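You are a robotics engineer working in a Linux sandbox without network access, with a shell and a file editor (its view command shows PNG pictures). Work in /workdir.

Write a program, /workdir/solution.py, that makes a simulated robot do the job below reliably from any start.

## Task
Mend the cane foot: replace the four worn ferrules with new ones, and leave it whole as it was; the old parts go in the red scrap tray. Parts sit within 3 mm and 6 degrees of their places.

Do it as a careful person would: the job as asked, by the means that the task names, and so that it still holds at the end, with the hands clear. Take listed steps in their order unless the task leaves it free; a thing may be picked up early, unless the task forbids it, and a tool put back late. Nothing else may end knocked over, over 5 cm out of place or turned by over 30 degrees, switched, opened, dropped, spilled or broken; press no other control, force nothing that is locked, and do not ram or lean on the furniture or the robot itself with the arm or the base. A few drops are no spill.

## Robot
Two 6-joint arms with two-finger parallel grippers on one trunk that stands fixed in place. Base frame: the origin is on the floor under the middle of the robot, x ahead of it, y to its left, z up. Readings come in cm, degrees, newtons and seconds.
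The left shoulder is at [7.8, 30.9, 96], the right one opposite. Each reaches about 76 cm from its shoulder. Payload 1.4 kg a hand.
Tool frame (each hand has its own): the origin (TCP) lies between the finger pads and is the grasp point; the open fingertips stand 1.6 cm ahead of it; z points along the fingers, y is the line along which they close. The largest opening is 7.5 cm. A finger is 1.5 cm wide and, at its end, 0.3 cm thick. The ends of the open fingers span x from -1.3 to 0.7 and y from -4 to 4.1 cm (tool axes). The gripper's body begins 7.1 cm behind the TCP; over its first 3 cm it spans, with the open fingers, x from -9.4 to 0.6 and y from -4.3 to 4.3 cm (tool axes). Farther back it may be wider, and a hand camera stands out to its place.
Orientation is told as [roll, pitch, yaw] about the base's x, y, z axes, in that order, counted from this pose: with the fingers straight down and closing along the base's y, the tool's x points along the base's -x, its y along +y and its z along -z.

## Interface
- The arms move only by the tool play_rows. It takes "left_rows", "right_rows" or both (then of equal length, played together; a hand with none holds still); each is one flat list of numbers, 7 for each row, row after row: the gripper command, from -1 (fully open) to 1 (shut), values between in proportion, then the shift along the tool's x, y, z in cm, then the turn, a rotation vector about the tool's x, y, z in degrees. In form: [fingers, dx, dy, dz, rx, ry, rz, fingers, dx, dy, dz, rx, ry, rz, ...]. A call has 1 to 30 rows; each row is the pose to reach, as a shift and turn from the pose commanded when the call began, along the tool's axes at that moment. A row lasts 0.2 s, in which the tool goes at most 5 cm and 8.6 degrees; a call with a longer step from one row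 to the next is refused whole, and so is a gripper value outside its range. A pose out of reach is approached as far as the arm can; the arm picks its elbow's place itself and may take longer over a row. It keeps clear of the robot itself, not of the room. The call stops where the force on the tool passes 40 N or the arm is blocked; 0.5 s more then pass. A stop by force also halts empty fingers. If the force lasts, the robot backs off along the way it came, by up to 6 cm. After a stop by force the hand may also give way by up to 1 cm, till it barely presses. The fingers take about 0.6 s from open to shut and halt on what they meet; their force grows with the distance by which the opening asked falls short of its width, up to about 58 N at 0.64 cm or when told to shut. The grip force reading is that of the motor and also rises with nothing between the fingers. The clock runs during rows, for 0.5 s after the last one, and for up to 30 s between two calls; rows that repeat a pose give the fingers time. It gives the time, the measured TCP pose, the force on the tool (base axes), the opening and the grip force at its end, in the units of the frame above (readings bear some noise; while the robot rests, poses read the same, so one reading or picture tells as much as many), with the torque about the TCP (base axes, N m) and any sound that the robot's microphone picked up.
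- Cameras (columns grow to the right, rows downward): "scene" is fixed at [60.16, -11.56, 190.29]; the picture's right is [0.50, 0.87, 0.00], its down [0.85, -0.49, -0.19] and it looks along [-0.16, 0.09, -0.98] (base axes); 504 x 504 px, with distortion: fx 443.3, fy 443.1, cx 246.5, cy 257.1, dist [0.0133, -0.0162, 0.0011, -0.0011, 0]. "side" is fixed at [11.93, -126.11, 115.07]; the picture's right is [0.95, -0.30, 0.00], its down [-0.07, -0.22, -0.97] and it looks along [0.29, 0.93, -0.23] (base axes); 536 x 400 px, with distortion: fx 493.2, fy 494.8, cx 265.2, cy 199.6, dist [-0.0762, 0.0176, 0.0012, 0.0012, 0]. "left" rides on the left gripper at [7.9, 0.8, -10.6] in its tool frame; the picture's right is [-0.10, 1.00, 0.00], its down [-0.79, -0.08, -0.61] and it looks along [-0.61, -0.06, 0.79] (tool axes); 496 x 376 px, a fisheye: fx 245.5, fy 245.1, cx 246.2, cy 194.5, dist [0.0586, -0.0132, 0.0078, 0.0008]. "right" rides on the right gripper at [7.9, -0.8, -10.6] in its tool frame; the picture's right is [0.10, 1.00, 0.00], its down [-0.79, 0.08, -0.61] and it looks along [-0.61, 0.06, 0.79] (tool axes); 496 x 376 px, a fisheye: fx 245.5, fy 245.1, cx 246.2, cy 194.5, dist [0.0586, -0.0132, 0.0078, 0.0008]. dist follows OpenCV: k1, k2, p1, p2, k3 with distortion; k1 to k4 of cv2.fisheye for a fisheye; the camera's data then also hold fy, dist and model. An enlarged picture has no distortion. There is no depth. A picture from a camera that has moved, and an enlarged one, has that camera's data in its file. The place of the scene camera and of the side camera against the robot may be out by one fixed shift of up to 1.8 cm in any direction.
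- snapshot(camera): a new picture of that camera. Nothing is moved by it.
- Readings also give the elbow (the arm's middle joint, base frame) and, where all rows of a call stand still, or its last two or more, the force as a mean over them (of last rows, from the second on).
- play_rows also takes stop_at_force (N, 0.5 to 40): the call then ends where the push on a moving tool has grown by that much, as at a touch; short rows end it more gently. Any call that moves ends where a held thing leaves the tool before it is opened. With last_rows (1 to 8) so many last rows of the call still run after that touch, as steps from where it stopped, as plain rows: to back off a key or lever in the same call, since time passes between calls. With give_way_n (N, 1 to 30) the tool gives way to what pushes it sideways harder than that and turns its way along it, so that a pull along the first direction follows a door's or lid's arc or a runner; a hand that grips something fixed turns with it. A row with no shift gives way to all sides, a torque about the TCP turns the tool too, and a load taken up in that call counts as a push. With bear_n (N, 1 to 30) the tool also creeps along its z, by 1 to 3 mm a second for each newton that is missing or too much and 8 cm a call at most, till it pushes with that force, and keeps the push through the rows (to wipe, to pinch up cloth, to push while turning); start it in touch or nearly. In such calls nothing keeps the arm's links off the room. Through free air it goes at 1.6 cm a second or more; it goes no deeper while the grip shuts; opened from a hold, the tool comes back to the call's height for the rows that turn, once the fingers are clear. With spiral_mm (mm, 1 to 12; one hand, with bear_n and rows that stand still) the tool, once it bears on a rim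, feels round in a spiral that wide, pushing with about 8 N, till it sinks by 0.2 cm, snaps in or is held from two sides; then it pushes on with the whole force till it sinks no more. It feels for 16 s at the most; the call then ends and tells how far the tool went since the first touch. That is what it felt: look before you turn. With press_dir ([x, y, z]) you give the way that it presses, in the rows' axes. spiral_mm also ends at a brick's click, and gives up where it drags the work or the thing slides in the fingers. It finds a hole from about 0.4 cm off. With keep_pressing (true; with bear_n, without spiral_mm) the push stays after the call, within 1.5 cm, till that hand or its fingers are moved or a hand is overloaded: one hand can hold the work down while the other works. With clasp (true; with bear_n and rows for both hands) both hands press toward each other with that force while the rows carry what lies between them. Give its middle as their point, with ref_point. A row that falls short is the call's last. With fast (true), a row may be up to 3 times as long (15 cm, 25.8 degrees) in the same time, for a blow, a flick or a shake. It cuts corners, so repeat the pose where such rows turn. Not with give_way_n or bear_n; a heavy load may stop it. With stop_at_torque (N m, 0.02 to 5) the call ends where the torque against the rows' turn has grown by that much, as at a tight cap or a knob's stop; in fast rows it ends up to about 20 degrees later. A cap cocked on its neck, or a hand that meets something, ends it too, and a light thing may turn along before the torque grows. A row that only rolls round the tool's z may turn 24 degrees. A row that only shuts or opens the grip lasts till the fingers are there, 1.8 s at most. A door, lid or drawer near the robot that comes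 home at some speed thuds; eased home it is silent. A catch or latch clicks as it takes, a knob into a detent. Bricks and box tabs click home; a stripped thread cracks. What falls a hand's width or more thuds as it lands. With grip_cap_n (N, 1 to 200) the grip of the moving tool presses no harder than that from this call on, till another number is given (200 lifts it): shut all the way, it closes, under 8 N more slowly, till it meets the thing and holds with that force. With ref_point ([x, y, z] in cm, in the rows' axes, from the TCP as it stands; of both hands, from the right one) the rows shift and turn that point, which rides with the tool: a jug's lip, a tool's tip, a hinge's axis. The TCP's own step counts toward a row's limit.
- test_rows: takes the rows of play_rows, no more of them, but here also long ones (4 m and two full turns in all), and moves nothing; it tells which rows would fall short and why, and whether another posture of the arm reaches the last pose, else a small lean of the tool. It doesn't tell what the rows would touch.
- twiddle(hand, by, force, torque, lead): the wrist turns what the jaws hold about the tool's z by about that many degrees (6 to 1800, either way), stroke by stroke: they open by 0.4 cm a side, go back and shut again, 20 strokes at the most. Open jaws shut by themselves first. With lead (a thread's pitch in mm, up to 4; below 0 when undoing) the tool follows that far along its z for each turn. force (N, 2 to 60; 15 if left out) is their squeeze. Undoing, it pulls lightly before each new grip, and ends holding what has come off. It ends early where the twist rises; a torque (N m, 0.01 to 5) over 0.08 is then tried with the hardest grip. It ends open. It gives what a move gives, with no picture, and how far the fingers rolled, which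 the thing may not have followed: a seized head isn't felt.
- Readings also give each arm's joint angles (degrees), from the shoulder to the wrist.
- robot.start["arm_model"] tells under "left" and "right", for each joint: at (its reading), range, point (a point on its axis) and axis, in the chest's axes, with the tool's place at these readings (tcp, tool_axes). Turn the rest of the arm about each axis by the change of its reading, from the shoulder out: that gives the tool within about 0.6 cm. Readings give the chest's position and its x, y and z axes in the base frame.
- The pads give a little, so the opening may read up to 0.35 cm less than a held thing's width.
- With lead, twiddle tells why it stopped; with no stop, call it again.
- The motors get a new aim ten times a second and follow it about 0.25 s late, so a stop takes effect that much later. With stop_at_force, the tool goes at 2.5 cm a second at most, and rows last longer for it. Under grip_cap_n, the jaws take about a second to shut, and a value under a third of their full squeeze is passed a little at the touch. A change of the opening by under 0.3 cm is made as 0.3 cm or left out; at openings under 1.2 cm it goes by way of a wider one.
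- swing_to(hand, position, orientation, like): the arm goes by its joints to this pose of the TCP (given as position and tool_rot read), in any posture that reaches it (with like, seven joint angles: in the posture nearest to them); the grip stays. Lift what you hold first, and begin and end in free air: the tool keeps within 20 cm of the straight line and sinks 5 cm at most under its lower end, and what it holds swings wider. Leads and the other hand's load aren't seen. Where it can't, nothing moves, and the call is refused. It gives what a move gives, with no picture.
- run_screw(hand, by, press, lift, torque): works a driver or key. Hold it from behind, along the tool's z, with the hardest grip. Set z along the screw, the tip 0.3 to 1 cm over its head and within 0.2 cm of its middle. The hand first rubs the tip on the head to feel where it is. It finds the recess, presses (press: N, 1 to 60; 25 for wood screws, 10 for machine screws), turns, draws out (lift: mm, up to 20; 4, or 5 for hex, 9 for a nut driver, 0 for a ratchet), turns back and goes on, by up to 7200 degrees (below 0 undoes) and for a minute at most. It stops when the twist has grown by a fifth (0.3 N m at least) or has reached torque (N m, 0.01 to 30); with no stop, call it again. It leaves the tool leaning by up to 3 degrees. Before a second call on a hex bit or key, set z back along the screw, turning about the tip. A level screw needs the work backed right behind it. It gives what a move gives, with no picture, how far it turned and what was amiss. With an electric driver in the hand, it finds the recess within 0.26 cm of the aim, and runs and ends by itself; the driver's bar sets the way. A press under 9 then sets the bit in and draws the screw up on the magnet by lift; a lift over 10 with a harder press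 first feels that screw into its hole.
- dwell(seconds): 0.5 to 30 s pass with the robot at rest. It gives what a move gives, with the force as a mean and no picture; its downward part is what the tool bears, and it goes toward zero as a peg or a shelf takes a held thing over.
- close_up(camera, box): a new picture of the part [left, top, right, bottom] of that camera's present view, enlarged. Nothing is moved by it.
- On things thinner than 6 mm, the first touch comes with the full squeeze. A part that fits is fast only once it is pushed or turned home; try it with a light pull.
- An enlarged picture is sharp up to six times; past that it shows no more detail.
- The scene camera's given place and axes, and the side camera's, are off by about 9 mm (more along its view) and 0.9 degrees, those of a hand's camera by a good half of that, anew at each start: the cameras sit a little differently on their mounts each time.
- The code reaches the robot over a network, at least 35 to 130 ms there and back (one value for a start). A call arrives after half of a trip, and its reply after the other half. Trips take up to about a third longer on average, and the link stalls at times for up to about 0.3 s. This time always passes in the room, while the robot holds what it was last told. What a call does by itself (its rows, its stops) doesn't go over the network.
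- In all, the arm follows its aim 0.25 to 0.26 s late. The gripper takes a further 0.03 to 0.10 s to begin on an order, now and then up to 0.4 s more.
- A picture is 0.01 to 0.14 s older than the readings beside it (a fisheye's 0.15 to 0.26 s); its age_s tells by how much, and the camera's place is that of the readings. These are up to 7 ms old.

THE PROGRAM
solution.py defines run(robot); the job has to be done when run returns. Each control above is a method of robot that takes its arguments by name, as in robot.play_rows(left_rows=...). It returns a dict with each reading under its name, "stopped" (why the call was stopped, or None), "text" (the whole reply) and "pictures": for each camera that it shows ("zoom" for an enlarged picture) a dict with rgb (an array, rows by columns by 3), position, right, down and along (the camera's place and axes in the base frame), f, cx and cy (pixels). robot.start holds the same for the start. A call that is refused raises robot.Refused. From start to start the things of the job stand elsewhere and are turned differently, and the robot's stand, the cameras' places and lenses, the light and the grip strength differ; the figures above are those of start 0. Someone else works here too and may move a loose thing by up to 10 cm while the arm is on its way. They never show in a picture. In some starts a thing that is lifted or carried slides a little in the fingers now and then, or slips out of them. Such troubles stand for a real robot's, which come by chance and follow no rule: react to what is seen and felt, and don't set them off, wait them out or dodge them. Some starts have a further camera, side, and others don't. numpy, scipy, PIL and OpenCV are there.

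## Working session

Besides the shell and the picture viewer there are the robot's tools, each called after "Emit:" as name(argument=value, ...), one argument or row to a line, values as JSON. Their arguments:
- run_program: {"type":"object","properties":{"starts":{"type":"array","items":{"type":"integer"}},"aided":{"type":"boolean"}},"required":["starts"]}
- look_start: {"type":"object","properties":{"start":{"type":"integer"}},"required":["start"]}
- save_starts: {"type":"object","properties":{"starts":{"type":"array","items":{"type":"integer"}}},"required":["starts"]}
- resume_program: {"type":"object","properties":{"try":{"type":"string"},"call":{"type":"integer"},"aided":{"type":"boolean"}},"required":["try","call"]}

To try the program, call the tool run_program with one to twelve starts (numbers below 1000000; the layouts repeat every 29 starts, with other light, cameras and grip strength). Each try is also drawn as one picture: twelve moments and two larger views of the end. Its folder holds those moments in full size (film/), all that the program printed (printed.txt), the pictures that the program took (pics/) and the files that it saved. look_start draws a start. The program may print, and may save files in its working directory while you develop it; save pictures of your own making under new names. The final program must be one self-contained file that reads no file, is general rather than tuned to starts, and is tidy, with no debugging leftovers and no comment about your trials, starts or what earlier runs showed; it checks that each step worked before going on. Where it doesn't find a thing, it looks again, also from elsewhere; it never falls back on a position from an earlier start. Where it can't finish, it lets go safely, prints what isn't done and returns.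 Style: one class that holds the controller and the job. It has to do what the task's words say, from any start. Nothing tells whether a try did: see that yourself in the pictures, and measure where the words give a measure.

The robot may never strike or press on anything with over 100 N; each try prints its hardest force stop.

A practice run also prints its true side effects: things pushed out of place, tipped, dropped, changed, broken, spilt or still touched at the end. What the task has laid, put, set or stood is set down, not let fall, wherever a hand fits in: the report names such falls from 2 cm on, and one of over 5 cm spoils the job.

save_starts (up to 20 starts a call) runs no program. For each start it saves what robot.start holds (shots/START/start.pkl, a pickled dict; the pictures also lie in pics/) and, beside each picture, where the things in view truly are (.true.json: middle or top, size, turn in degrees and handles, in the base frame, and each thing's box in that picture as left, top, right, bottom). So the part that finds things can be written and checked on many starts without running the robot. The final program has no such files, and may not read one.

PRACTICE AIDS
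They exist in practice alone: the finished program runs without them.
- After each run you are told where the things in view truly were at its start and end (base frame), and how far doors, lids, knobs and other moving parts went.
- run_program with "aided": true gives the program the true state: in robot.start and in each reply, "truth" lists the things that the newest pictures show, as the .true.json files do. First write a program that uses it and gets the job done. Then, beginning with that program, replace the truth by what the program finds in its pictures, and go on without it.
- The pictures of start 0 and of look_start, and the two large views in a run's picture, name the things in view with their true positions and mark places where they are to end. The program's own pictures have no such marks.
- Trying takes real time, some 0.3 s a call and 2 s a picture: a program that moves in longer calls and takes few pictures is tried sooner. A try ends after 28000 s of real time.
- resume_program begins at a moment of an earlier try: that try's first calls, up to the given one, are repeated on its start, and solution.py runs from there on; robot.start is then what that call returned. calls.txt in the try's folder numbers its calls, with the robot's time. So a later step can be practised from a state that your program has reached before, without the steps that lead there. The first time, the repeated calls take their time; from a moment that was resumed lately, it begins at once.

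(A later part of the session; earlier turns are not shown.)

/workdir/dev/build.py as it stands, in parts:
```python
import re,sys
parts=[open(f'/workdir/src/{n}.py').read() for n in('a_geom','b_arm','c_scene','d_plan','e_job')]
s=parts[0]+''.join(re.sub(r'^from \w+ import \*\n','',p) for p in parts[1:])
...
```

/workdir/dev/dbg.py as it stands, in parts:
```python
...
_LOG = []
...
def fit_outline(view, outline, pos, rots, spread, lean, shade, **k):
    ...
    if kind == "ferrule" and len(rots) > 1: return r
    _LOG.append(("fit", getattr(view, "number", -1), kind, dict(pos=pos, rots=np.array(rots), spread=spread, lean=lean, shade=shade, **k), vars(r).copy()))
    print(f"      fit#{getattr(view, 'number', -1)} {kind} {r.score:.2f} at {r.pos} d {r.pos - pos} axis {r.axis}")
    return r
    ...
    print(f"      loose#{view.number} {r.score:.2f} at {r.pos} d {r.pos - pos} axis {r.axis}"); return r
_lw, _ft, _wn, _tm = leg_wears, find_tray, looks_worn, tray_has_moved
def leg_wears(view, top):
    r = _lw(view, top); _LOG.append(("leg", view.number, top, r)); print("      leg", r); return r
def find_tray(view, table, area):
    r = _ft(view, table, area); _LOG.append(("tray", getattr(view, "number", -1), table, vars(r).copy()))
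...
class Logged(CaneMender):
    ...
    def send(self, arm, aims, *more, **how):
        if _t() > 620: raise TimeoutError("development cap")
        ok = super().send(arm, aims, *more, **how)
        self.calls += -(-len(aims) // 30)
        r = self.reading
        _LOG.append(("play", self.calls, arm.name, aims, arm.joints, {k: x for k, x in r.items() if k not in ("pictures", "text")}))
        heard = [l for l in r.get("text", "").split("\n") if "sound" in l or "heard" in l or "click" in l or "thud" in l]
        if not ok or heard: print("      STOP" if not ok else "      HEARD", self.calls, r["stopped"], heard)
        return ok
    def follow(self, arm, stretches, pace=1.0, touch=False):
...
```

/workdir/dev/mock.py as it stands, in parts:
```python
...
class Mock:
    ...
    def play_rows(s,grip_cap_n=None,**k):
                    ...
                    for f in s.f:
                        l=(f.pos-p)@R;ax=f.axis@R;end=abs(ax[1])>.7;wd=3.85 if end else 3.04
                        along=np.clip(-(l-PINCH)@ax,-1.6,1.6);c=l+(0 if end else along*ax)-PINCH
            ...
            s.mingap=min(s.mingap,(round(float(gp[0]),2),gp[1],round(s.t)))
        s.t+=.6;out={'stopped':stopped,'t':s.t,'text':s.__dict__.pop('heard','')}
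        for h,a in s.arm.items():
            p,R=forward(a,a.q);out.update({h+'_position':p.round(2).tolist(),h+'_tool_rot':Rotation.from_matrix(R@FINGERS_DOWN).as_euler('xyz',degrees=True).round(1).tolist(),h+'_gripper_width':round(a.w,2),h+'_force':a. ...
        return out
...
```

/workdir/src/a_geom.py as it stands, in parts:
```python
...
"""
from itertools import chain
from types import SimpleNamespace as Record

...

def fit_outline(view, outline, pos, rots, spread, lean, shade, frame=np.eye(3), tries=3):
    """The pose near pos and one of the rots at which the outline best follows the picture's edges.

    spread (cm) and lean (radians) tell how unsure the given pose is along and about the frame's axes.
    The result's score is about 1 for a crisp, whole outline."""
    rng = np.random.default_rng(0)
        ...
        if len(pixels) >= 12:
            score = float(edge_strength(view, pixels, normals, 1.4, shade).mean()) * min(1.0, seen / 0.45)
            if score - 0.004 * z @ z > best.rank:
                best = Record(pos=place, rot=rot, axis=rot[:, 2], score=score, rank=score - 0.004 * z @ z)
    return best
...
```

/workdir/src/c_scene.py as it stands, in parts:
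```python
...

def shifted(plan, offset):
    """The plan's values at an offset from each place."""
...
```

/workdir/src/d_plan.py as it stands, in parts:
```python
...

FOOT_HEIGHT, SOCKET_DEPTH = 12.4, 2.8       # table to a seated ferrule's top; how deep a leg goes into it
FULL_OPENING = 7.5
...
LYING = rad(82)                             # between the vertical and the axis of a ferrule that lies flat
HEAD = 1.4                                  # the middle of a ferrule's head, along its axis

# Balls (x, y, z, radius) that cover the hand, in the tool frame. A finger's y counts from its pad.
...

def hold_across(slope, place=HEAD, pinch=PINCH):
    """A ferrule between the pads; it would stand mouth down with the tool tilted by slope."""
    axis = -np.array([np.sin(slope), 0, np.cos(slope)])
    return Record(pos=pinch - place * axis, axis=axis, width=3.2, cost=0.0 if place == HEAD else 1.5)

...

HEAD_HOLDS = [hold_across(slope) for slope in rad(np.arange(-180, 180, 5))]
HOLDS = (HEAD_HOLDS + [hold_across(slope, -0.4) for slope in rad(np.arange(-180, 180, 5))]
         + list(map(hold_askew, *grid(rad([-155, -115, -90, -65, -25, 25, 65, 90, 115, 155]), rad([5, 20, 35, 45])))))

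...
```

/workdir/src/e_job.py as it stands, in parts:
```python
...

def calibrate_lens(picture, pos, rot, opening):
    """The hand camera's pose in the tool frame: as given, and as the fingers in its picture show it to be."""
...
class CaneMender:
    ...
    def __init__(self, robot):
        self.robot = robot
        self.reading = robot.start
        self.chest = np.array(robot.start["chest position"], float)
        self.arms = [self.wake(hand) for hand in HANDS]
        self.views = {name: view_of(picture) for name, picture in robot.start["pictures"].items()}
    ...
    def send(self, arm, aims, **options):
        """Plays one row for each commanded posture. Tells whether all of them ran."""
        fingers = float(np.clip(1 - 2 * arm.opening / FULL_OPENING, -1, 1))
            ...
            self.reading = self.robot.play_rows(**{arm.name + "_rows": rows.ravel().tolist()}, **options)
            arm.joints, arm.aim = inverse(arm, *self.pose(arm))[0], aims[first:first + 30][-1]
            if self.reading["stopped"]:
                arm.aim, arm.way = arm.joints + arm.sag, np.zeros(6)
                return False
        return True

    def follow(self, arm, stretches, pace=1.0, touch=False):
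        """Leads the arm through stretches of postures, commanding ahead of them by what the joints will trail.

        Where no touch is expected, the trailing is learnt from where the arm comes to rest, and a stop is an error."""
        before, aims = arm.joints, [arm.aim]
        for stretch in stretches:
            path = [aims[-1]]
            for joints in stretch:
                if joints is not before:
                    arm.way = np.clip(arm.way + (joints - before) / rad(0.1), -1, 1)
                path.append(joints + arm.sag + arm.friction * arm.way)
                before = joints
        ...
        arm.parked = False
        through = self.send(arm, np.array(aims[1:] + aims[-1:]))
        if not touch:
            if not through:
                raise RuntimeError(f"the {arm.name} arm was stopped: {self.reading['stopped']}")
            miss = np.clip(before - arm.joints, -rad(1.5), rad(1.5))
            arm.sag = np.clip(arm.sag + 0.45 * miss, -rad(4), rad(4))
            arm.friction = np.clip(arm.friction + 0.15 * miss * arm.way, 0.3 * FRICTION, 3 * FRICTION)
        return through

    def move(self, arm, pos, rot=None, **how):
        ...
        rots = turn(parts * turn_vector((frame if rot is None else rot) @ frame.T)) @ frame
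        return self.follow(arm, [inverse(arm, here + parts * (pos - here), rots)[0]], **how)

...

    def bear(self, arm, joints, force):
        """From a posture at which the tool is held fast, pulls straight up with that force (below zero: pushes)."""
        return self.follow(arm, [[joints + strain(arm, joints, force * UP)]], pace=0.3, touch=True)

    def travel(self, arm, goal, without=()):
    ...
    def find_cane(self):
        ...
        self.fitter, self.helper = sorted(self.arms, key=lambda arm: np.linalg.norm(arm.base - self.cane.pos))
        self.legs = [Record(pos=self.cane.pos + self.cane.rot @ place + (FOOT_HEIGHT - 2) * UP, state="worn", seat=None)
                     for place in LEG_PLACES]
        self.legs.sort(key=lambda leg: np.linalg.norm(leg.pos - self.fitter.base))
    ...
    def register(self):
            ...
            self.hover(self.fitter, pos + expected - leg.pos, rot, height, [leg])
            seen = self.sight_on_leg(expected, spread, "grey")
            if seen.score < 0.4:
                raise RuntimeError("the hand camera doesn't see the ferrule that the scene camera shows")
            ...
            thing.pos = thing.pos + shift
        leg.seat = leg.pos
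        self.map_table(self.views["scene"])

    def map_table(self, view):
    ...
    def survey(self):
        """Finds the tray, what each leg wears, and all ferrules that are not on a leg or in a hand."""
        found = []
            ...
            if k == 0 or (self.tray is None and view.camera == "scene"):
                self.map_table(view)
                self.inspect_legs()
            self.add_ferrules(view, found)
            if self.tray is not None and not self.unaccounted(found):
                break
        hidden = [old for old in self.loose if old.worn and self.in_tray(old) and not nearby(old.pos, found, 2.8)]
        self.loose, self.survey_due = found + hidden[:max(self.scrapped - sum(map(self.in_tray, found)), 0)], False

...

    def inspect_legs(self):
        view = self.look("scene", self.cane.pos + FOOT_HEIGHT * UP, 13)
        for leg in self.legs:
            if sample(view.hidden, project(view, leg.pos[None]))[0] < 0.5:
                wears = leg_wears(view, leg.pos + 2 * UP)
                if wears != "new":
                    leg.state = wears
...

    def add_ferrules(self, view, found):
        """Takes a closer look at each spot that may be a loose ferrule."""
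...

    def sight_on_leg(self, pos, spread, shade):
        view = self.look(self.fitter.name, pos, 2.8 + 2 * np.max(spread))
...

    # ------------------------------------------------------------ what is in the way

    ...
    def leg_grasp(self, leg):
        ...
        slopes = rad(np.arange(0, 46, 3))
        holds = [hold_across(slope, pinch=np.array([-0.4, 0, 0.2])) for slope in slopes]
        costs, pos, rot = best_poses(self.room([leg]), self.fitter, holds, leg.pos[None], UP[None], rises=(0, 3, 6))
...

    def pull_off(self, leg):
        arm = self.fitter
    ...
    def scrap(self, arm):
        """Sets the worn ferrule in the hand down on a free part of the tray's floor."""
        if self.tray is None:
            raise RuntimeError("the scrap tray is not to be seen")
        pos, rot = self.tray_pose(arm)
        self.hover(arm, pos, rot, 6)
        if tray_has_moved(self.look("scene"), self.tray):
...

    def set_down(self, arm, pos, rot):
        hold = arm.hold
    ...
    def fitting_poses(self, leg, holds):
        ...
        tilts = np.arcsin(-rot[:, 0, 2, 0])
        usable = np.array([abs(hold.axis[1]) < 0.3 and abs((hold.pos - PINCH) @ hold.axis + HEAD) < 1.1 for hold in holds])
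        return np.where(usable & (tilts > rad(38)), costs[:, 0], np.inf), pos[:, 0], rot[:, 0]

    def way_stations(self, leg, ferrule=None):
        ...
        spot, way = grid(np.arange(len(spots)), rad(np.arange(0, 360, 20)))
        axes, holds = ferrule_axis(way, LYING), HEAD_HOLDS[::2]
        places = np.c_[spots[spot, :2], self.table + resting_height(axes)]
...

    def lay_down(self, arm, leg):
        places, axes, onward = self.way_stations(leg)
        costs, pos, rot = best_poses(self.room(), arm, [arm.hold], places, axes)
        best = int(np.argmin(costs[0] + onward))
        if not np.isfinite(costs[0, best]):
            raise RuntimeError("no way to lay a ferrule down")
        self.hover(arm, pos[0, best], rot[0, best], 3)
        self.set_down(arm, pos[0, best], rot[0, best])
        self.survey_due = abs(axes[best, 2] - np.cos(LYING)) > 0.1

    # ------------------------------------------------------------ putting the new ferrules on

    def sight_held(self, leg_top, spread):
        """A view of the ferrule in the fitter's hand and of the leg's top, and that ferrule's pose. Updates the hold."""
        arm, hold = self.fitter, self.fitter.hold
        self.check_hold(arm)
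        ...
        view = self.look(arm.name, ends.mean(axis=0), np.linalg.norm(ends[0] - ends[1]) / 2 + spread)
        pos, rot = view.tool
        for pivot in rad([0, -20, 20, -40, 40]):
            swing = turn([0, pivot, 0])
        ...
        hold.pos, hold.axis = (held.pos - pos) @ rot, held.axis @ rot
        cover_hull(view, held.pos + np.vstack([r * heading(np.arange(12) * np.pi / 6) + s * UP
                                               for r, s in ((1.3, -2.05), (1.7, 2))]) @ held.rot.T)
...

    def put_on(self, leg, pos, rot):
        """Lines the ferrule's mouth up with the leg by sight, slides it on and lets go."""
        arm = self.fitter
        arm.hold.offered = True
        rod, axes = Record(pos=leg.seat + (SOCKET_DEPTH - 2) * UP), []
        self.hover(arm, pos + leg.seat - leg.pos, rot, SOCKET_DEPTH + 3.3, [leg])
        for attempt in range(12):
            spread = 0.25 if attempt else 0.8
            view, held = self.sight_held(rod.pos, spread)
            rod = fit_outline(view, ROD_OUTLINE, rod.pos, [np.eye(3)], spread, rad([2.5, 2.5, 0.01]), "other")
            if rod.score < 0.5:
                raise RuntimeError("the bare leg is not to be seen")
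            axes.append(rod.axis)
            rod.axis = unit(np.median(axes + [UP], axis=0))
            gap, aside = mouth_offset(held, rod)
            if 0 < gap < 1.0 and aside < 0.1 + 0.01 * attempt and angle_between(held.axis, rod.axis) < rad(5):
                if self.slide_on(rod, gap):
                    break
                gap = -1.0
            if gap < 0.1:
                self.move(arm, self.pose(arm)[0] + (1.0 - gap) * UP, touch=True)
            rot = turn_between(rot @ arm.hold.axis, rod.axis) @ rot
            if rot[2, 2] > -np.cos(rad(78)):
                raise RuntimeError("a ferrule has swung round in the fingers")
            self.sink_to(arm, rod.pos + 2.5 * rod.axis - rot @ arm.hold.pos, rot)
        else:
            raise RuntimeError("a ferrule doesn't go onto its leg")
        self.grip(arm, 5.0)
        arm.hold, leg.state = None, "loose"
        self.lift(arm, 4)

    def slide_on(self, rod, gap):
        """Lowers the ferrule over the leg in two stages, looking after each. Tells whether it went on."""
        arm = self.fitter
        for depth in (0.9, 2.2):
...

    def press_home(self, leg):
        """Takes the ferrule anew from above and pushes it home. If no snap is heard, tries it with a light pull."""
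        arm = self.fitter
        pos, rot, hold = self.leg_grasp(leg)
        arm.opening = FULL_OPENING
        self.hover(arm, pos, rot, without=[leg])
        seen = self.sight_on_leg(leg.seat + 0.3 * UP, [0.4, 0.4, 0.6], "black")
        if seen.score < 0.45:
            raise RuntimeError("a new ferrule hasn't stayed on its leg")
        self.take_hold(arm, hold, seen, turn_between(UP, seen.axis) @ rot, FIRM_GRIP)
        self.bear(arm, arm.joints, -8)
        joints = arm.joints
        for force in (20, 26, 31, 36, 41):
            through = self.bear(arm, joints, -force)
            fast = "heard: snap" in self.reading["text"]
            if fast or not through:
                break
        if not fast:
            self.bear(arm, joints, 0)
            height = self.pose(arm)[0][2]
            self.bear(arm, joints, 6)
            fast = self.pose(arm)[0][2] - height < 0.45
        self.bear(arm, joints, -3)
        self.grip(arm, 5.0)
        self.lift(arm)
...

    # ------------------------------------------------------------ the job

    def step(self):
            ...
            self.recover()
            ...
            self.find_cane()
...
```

View /workdir/dev/m1.png

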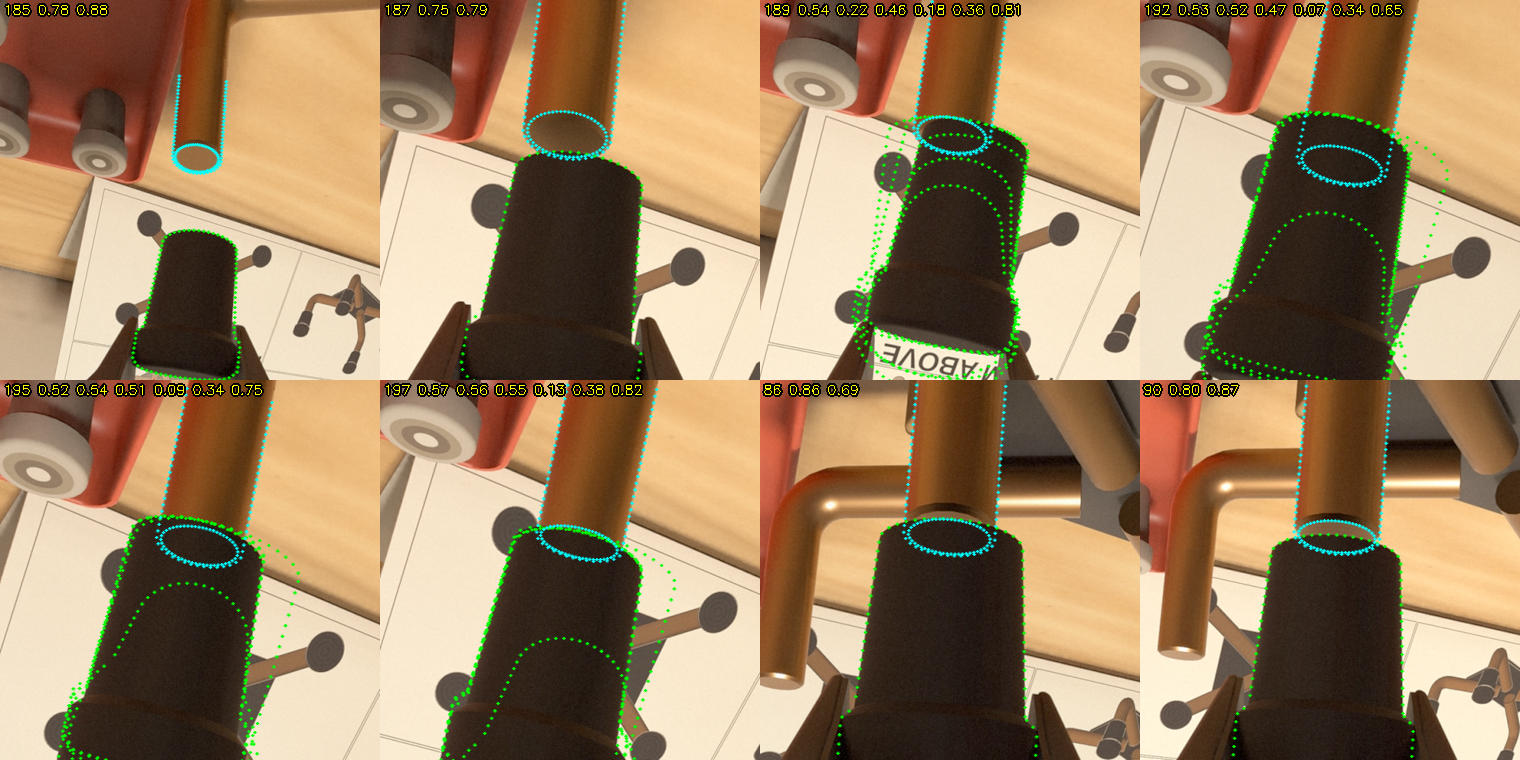

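```bash
cd /workdir && cp -r src /tmp/src_010 && python - <<'EOF'
import re
def sub(path, old, new, count=1):
    s=open(path).read()
    assert s.count(old)>=1, (path, old)
    assert count!=1 or s.count(old)==1, (path, old, s.count(old))
    open(path,'w').write(s.replace(old,new))
A,B,C,D,E=[f'src/{n}.py' for n in('a_geom','b_arm','c_scene','d_plan','e_job')]

# --- outline fitting: an optional check of the inside
sub(A,'''def fit_outline(view, outline, pos, rots, spread, lean, shade, frame=np.eye(3), tries=3):''',
'''def fit_outline(view, outline, pos, rots, spread, lean, shade, frame=np.eye(3), tries=3, flaw=lambda pos, rot: 0):''')
sub(A,'''    The result's score is about 1 for a crisp, whole outline."""''',
'''    The result's score is about 1 for a crisp, whole outline, less the flaw of that pose."""''')
sub(A,'''* min(1.0, seen / 0.45)
''','''* min(1.0, seen / 0.45)
            score -= flaw(place, rot)
''')
sub(A,"best = Record(pos=place, rot=rot, axis=rot[:, 2], score=score","best = Record(pos=place, rot=rot, axis=unit(rot[:, 2]), score=score")

# --- scene
s=open(C).read();i=s.index('def leg_wears');j=s.index('def shifted');open(C,'w').write(s[:i]+s[j:])

# --- holds
sub(D,'''HEAD = 1.4                                  # the middle of a ferrule's head, along its axis
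''','''HEAD, NECK, WAIST = 1.4, 1.05, -0.4         # places along a ferrule's axis at which it is taken
TUGS = (28, 35, 42)                         # N; the forces tried in turn to pull a ferrule off or push it home
''')
sub(D,'''def hold_across(slope, place=HEAD, pinch=PINCH):''','''def hold_across(slope, place, pinch=PINCH):''')
sub(D,'''cost=0.0 if place == HEAD else 1.5)''','''cost=1.5 if place == WAIST else 0.0)''')
sub(D,'''HEAD_HOLDS = [hold_across(slope) for slope in rad(np.arange(-180, 180, 5))]
HOLDS = (HEAD_HOLDS + [hold_across(slope, -0.4) for slope in rad(np.arange(-180, 180, 5))]
''','''def place_held(hold):
    """Where the pads are on a ferrule: how far along its axis, and how far off it."""
    offset = PINCH - hold.pos
    return offset @ hold.axis, np.linalg.norm(np.cross(offset, hold.axis))


NECK_HOLDS = [hold_across(slope, NECK) for slope in rad(np.arange(-180, 180, 5))]
HOLDS = (NECK_HOLDS + [hold_across(slope, WAIST) for slope in rad(np.arange(-180, 180, 5))]
''')

# --- job
sub(E,'''def calibrate_lens(''','''def fit_rod(view, top, spread):
    """The top of a bare leg. The gap between two legs has a like outline, but not one colour all the way down."""
    def patchiness(pos, rot):
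        across = np.outer(np.linspace(-0.6, 0.6, 7), unit(np.cross(pos - view.pos, rot[:, 2])))
        pixels = project(view, pos + across - np.linspace(0.9, 2.8, 8)[:, None, None] * rot[:, 2])
        pixels = pixels[np.all(in_picture(view, pixels) & (sample(view.hidden, pixels) < 0.5), axis=1)]
        return 2 * max(sample(tones(view.rgb), pixels).std(axis=0).mean() - 0.08, 0) if len(pixels) > 2 else 0

    return fit_outline(view, ROD_OUTLINE, top, [np.eye(3)], spread, rad([2.5, 2.5, 0.01]), "other",
                       tries=8 if spread > 0.5 else 3, flaw=patchiness)


def fit_held(view, hold, width):
    """A new ferrule in the fingers. It may have slid or swung, and is squeezed oval unless it is at a leg's top."""
    pos, rot = view.tool
    oval = np.diag([1, np.interp(width, [2.75, 2.94, 3.08], [0.91, 0.94, 1.0]), 1])
    best = None
    for slide, pivot in ((0, 0), (1.2, 0), (0, -20), (0, 20), (0, -40), (0, 40)):
        swing = turn([0, rad(pivot), 0])
        place = pos + rot @ (PINCH + swing @ (hold.pos - PINCH)) - slide * UP
        fit = fit_outline(view, FERRULE_OUTLINE, place, [rot @ oval @ frame_along(swing @ hold.axis)],
                          [0.35, 0.2, 0.35], rad([1, 5, 1]), "black", frame=rot)
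        if best is None or fit.score > best.score + 0.05:
            best = fit
        if best.score > 0.72:
            break
    return best


def calibrate_lens(''')

sub(E,'''        self.reading = robot.start
''','''        self.reading = robot.start
        self.told = ""                      # the whole reply to the last move, with what was heard
''')
sub(E,'''            arm.joints, arm.aim = inverse(arm, *self.pose(arm))[0], aims[first:first + 30][-1]
            if self.reading["stopped"]:
                arm.aim, arm.way = arm.joints + arm.sag, np.zeros(6)
                return False
        return True
''','''            arm.joints, arm.aim = inverse(arm, *self.pose(arm))[0], aims[first:first + 30][-1]
            self.told, stopped = self.reading["text"], self.reading["stopped"]
            if stopped:
                self.stay(arm)
                return stopped
        return None

    def stay(self, arm):
        """Commands the pose that the arm has now. Rows count from the command, so after a stop it is set anew."""
        arm.aim, arm.way = arm.joints + arm.sag, np.zeros(6)
        pos, rot = forward(arm, arm.aim)
        angles = Rotation.from_matrix(rot @ FINGERS_DOWN).as_euler("xyz", degrees=True)
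        self.reading = self.robot.swing_to(hand=arm.name, position=pos.tolist(), orientation=angles.tolist(),
                                           like=list(self.reading[arm.name + "_joint angles"]))
        arm.joints = inverse(arm, *self.pose(arm))[0]
        self.told += self.reading["text"]
''')
sub(E,'''Plays one row for each commanded posture. Tells whether all of them ran."""''','''Plays one row for each commanded posture. Tells why they were stopped, if they were."""''')
sub(E,'''        through = self.send(arm, np.array(aims[1:] + aims[-1:]))
        if not touch:
            if not through:
                raise RuntimeError(f"the {arm.name} arm was stopped: {self.reading['stopped']}")
            miss = np.clip(before - arm.joints, -rad(1.5), rad(1.5))
            arm.sag = np.clip(arm.sag + 0.45 * miss, -rad(4), rad(4))
            arm.friction = np.clip(arm.friction + 0.15 * miss * arm.way, 0.3 * FRICTION, 3 * FRICTION)
        return through
''','''        stopped = self.send(arm, np.array(aims[1:] + aims[-1:]))
        if touch:
            return
        if stopped:
            raise RuntimeError(f"the {arm.name} arm was {stopped}")
        if np.linalg.norm(self.pose(arm)[0] - forward(arm, before)[0]) > 3:
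            self.stay(arm)
            raise RuntimeError(f"something holds the {arm.name} arm back")
        miss = np.clip(before - arm.joints, -rad(1.5), rad(1.5))
        arm.sag = np.clip(arm.sag + 0.45 * miss, -rad(4), rad(4))
        arm.friction = np.clip(arm.friction + 0.15 * miss * arm.way, 0.3 * FRICTION, 3 * FRICTION)
''')
sub(E,"        return self.follow(arm, [inverse(arm, here + parts","        self.follow(arm, [inverse(arm, here + parts")
sub(E,'''    def bear(self, arm, joints, force):
        """From a posture at which the tool is held fast, pulls straight up with that force (below zero: pushes)."""
        return self.follow(arm, [[joints + strain(arm, joints, force * UP)]], pace=0.3, touch=True)
''','''    def bear(self, arm, joints, *forces, pace=1.0):
        """From a posture at which the tool is held fast, pulls straight up with each force in turn (below zero: pushes).

        Soft joints must be commanded far past the posture for a high force, which the robot allows only for a moment."""
        self.follow(arm, [[joints + strain(arm, joints, force * UP)] for force in forces], pace, touch=True)
''')
sub(E,'''        self.legs = [Record(pos=self.cane.pos + self.cane.rot @ place + (FOOT_HEIGHT - 2) * UP, state="worn", seat=None)
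''','''        self.legs = [Record(pos=self.cane.pos + self.cane.rot @ place + (FOOT_HEIGHT - 2) * UP, state="worn")
''')
sub(E,'''            seen = self.sight_on_leg(expected, spread, "grey")
            if seen.score < 0.4:''','''            seen = fit_seated(self.look(self.fitter.name, expected, 2.8 + 2 * spread), expected, spread, "grey")
            if seen.score < 0.4:''')
sub(E,'''        leg.seat = leg.pos
        self.map_table(self.views["scene"])
''','''        for leg in self.legs:
            leg.seat = leg.pos              # where the hand camera sees the middle of a seated ferrule
        self.map_table(self.views["scene"])
''')
sub(E,'''def fit_rod(''','''def fit_seated(view, pos, spread, shade):
    """A ferrule on a leg."""
    return fit_outline(view, FERRULE_OUTLINE, pos, [np.eye(3)], spread, rad([2.5, 2.5, 0.01]), shade)


def fit_rod(''')
sub(E,'''        """Finds the tray, what each leg wears, and all ferrules that are not on a leg or in a hand."""''','''        """Finds the tray and all ferrules that are not on a leg or in a hand."""''')
sub(E,'''                self.map_table(view)
                self.inspect_legs()
''','''                self.map_table(view)
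''')
sub(E,'''                break
        hidden = [old''','''                break
        if self.tray is None:
            raise RuntimeError("the scrap tray is not to be seen")
        hidden = [old''')
s=open(E).read()
def cut(a,b,new=''):
    global s
    i=s.index(a);j=s.index(b,i);s=s[:i]+new+s[j:]
cut('    def inspect_legs','    def add_ferrules')
cut('    def sight_on_leg','    # ------------------------------------------------------------ what is in the way')
s=s.replace("holds = [hold_across(slope, pinch=np.array([-0.4, 0, 0.2])) for slope in slopes]","holds = [hold_across(slope, HEAD, pinch=np.array([-0.4, 0, -0.1])) for slope in slopes]")
cut('    def pull_off','    def set_down','''    def seize(self, leg):
        """Takes a firm hold of the ferrule on a leg. A leg that turns out to have none is noted as bare."""
        arm = self.fitter
        pos, rot, hold = self.leg_grasp(leg)
        arm.opening, hold.worn = FULL_OPENING, leg.state == "worn"
        self.hover(arm, pos, rot, without=[leg])
        view = self.look(arm.name, leg.seat, 4.4)
        seen = fit_seated(view, leg.seat, 0.8, "grey" if hold.worn else "black")
        if seen.score < 0.5:
            if fit_rod(view, leg.seat + ROD_TOP * UP, 0.8).score > max(seen.score, 0.45):
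                leg.state = "bare"
            raise RuntimeError("no ferrule is to be seen on a leg")
        if hold.worn:
            leg.seat = seen.pos
        self.take_hold(arm, hold, seen, turn_between(UP, seen.axis) @ rot, FIRM_GRIP)
        return hold

    def pull_off(self, leg):
        arm, hold = self.fitter, self.seize(leg)
        (start, rot), joints = self.pose(arm), arm.joints
        for force in TUGS:
            self.bear(arm, joints, force, force, 16)
            if self.pose(arm)[0][2] - start[2] > 2:
                break
        else:
            self.bear(arm, joints, 0)
            raise RuntimeError("a worn ferrule doesn't come off")
        self.move(arm, start + max(6, self.pose(arm)[0][2] - start[2]) * UP, rot, touch=True)
        self.check_hold(arm)
        arm.hold, leg.state = hold, "bare"

    def scrap(self, arm):
        """Sets the worn ferrule in the hand down on a free part of the tray's floor."""
        for _ in range(2):
            floor = np.c_[tuple(grid(np.linspace(-6.5, 6.5, 8), np.linspace(-4, 4, 5), [0.4]))]
            pose = self.resting_pose(arm, self.tray.pos + floor @ turn(self.tray.yaw * UP).T)
            if pose is None:
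                return self.lay_down(arm, self.legs[0])
            self.hover(arm, *pose, 6)
            if not tray_has_moved(self.look("scene"), self.tray):
                break
            self.survey()
        else:
            self.hover(arm, *pose, 6)
        self.set_down(arm, *pose)
        self.scrapped += 1

    def resting_pose(self, arm, spots):
        """The best tool pose for setting the ferrule in the hand down on one of the spots, whichever way up."""
        spot, way, tilt = grid(np.arange(len(spots)), rad(np.arange(-180, 180, 15)), rad(np.arange(0, 61, 10)))
        here, frame = self.pose(arm)
        rot = tool_rotation(way, tilt)
        for drop in (0.0, 0.7, 1.4):
            places = spots[spot] + np.outer(drop + resting_height(rot @ arm.hold.axis), UP)
            pos = places - rot @ arm.hold.pos
            costs = pose_costs(self.room(), arm, pos, rot, arm.hold.width + 1.0, rises=(0, 3, 6))
            costs += np.linalg.norm(rot - frame, axis=(1, 2)) + 0.02 * np.linalg.norm(pos - here, axis=1)
            for other in self.loose:
                costs += 2 * np.maximum(5 - np.linalg.norm(places - other.pos, axis=1), 0) ** 2
            if np.isfinite(costs.min()):
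                return pos[np.argmin(costs)], rot[np.argmin(costs)]
        return None

''')
s=s.replace('''        usable = np.array([abs(hold.axis[1]) < 0.3 and abs((hold.pos - PINCH) @ hold.axis + HEAD) < 1.1 for hold in holds])
        return np.where(usable & (tilts > rad(38)), costs[:, 0], np.inf), pos[:, 0], rot[:, 0]
''','''        usable = np.array([abs(hold.axis[1]) < 0.3 and place_held(hold)[0] > 0.2 for hold in holds]) & (tilts > rad(38))
        return np.where(usable, costs[:, 0] + 2 * np.maximum(tilts - rad(50), 0), np.inf), pos[:, 0], rot[:, 0]
''').replace('HEAD_HOLDS','NECK_HOLDS')
cut('    def lay_down','    # ------------------------------------------------------------ putting the new','''    def lay_down(self, arm, leg):
        """Lays the ferrule in the hand on the table, if possible so that it can next be taken for the leg."""
        places, axes, onward = self.way_stations(leg)
        costs, pos, rot = best_poses(self.room(), arm, [arm.hold], places, axes)
        best = int(np.argmin(costs[0] + onward))
        pose = pos[0, best], rot[0, best]
        if not np.isfinite(costs[0, best]):
            pose = self.resting_pose(arm, np.unique(places * [1, 1, 0], axis=0) + self.table * UP)
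        if pose is None:
            raise RuntimeError("no way to lay a ferrule down")
        self.hover(arm, *pose, 3)
        self.set_down(arm, *pose)
        self.survey_due |= bool(abs(self.loose[-1].axis[2] - np.cos(LYING)) > 0.1)

''')
cut('''        pos, rot = view.tool
        for pivot in rad([0''','''        cover_hull(view, held.pos''','''        held = fit_held(view, hold, self.width(arm))
        if held.score < 0.5:
            raise RuntimeError("the ferrule in the hand is not to be seen")
        pos, rot = view.tool
        hold.pos, hold.axis = (held.pos - pos) @ rot, held.axis @ rot
''')
cut('    def put_on','    def slide_on','''    def put_on(self, leg, pos, rot):
        """Lines the ferrule's mouth up with the leg by sight, slides it on and lets go."""
        arm = self.fitter
        arm.hold.offered = True
        rod, axes = Record(pos=leg.seat + ROD_TOP * UP), []
        self.hover(arm, pos + leg.seat - leg.pos, rot, ROD_TOP + 5.3, [leg])
        leg.state = "loose"                 # should the ferrule get away from here on, it may end on the leg
        for attempt in range(12):
            spread = 0.25 if attempt else 0.8
            view, held = self.sight_held(rod.pos, spread)
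            rod = fit_rod(view, rod.pos, spread)
            if rod.score < 0.5:
                raise RuntimeError("the bare leg is not to be seen")
            axes.append(rod.axis)
            rod.axis = unit(np.median(axes + [UP], axis=0))
            (gap, aside), askew = mouth_offset(held, rod), angle_between(held.axis, rod.axis)
            if 0 < gap < 1.0 and aside < 0.13 + 0.015 * attempt and askew < rad(5):
                if self.slide_on(rod, gap):
                    break
                gap = -1.0
            if gap < 0.1:
                self.move(arm, self.pose(arm)[0] + (1.0 - gap) * UP, touch=True)
            rot = turn_between(rot @ arm.hold.axis, rod.axis) @ rot
            along, off = place_held(arm.hold)
            if rot[2, 2] > -np.cos(rad(78)) or along > 2.5 or off > 0.9:
                raise RuntimeError("a ferrule has shifted in the fingers")
            self.sink_to(arm, rod.pos + (2.5 + 4 * max(askew - rad(6), 0)) * rod.axis - rot @ arm.hold.pos, rot)
        else:
            raise RuntimeError("a ferrule doesn't go onto its leg")
        self.grip(arm, 5.0)
        arm.hold = None
        self.lift(arm, 4)

''')
cut('    def press_home','    # ------------------------------------------------------------ the job','''    def press_home(self, leg):
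        """Takes the ferrule anew from above and pushes it home. If no snap is heard, tries it with a light pull."""
        arm = self.fitter
        self.seize(leg)
        self.bear(arm, arm.joints, -8, pace=0.3)
        joints = arm.joints
        for force in TUGS:
            self.bear(arm, joints, -force, -force, -3)
            fast = "heard: snap" in self.told
            if fast:
                break
        else:
            self.bear(arm, joints, 0, pace=0.3)
            height = self.pose(arm)[0][2]
            self.bear(arm, joints, 6, pace=0.3)
            fast = self.pose(arm)[0][2] - height < 0.45
            self.bear(arm, joints, -3, pace=0.3)
        self.grip(arm, 5.0)
        self.lift(arm)
        if not fast:
            raise RuntimeError("a new ferrule doesn't hold on its leg")
        leg.state = "done"

''')
s=s.replace('''        elif not any(leg.seat is not None for leg in self.legs):
            self.find_cane()
            self.register()
        elif self.survey_due:
            self.survey()
        elif holder and holder.hold.worn:
            self.scrap(holder)
            self.survey_due = not leg_that_is("worn")
        elif holder:
            self.deliver(holder, leg)
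''','''        elif self.board is None:
            self.find_cane()
            self.register()
        elif holder and holder.hold.worn:
            self.scrap(holder)
            self.survey_due |= not leg_that_is("worn")
        elif holder:
            self.deliver(holder, leg)
        elif self.survey_due or self.tray is None:
            self.survey()
''')
open(E,'w').write(s)
sub(D,"FOOT_HEIGHT, SOCKET_DEPTH = 12.4, 2.8       # table to a seated ferrule's top; how deep a leg goes into it",
"FOOT_HEIGHT = 12.4                          # from the table to a seated ferrule's top\nROD_TOP = 0.8                               # from a seated ferrule's middle to the top of the leg in it")

# --- dev tools
G='dev/dbg.py'
sub(G,'''_lw, _ft, _wn, _tm = leg_wears, find_tray, looks_worn, tray_has_moved
def leg_wears(view, top):
    r = _lw(view, top); _LOG.append(("leg", view.number, top, r)); print("      leg", r); return r
''','''_ft, _wn, _tm = find_tray, looks_worn, tray_has_moved
''')
sub(G,'''rots=np.array(rots), spread=spread, lean=lean, shade=shade, **k), vars(r).copy()))
    print(f"      fit#''','''rots=np.array(rots), spread=spread, lean=lean, shade=shade, frame=k.get("frame")), vars(r).copy()))
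    print(f"      fit#''')
sub(G,'''        ok = super().send(arm, aims, *more, **how)
        self.calls += -(-len(aims) // 30)
        r = self.reading''','''        stopped = super().send(arm, aims, *more, **how); ok = not stopped
        self.calls += -(-len(aims) // 30)
        r = self.reading''')
sub(G,'''for l in r.get("text", "").split("\\n") if''','''for l in self.told.split("\\n") if''')
sub(G,'''self.calls, r["stopped"], heard)
        return ok''','''self.calls, stopped, heard)
        return stopped
    def stay(self, arm):
        super().stay(arm); self.calls += 1''')
M='dev/mock.py'
sub(M,'''        s.t+=.6;out={''','''        return s.out(stopped)
    def swing_to(s,hand,position,orientation,like):
        a=s.arm[hand];a.cmd=(np.array(position),Rotation.from_euler('xyz',orientation,degrees=True).as_matrix()@FINGERS_DOWN)
        return s.play_rows(**{hand+'_rows':[1 if a.held else 1-a.w/3.75,0,0,0,0,0,0]})
    def out(s,stopped):
        s.t+=.6;out={''')
sub(M,"h+'_gripper_width':round(a.w,2),","h+'_gripper_width':round(a.w,2),h+'_joint angles':[0]*7,")
sub(M,"wd=3.85 if end else 3.04","wd=3.85 if end else 3.09")
EOF
grep -n "SOCKET_DEPTH\|tray_pose\|sight_on_leg\|inspect_legs\|leg_wears" src/*.py dev/dbg.py; python dev/build.py dbg && (python dev/mock.py 0 4 & TROUBLE=1 python dev/mock.py 16 9; wait)
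```

```text
0 fitted 4 scrap 4 t 329 wall 53 relays 4 gap (-0.07, 'table', 282) ['fall -0.9'] [] Done: four new ferrules are fitted, and the worn ones are in the scrap tray.
4 fitted 4 scrap 4 t 253 wall 47 relays 1 gap (0.01, 'cane', 208) ['rim 0.31', 'rim 0.21', 'rim 0.20', 'rim 0.27', 'rim 0.27', 'rim 0.27'] [] Done: four new ferrules are fitted, and the worn ones are in the scrap tray.
16 fitted 4 scrap 4 t 496 wall 133 relays 9 gap (0.05, 'cane', 489) ['MOVED', 'SLIP', 'fall 5.5', 'rim 0.22', 'SLIP', 'fall 8.1', 'rim 0.27', 'SLIP', 'fall 11.0'] ['the left arm was the thing left the tool', 'the right arm was the thing left the tool', 'the right arm was the thing left the tool', 'the right arm was the thing left the tool'] Done: four new ferrules are fitted, and the worn ones are in the scrap tray.
9 fitted 4 scrap 4 t 333 wall 71 relays 4 gap (0.08, 'cane', 265) ['MOVED', 'SLIP', 'fall 9.4', 'rim 0.24'] ['the right arm was the thing left the tool'] Done: four new ferrules are fitted, and the worn ones are in the scrap tray.
```

```bash
cd /workdir && python - <<'EOF'
E='src/e_job.py';s=open(E).read()
def cut(a,b,new=''):
    global s
    i=s.index(a);j=s.index(b,i);s=s[:i]+new+s[j:]
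cut('    def scrap(','    def resting_pose','''    def scrap(self, arm):
        """Sets the worn ferrule in the hand down on a free part of the tray's floor."""
        floor = np.c_[tuple(grid(np.linspace(-6.5, 6.5, 8), np.linspace(-4, 4, 5), [0.4]))]
        pose = self.resting_pose(arm, self.tray.pos + floor @ turn(self.tray.yaw * UP).T)
        if pose is None:
            self.lay_down(arm, self.legs[0])
            return
        self.hover(arm, *pose, 6)
        if not arm.hold.offered and tray_has_moved(self.look("scene"), self.tray):
            arm.hold.offered = True
            self.survey()
            return
        self.set_down(arm, *pose)
        self.scrapped += 1

''')
cut('        self.reading = self.robot.swing_to','    def follow','''        with suppress(self.robot.Refused):
            self.reading = self.robot.swing_to(hand=arm.name, position=pos.tolist(), orientation=angles.tolist(),
                                               like=list(self.reading[arm.name + "_joint angles"]))
            arm.joints = inverse(arm, *self.pose(arm))[0]
            self.told += self.reading["text"]

''')
s=s.replace('arm.opening, hold.worn = FULL_OPENING, leg.state == "worn"','arm.opening, hold.worn, hold.offered = FULL_OPENING, leg.state == "worn", False')
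open(E,'w').write(s)
A='src/a_geom.py';s=open(A).read();s=s.replace('from itertools import chain\n','from contextlib import suppress\nfrom itertools import chain\n');open(A,'w').write(s)
EOF
python dev/build.py dbg && (python dev/mock.py 21 & TROUBLE=1 python dev/mock.py 18; wait)
```

```text
21 fitted 4 scrap 4 t 323 wall 67 relays 4 gap (0.1, 'cane', 135) [] [] Done: four new ferrules are fitted, and the worn ones are in the scrap tray.
18 fitted 4 scrap 4 t 407 wall 100 relays 6 gap (0.09, 'cane', 336) ['SLIP', 'MOVED', 'SLIP', 'fall 11.6', 'SLIP'] ['the right arm was the thing left the tool', 'no ferrule is to be seen on a leg', 'a ferrule has slipped out of the left hand'] Done: four new ferrules are fitted, and the worn ones are in the scrap tray.
```

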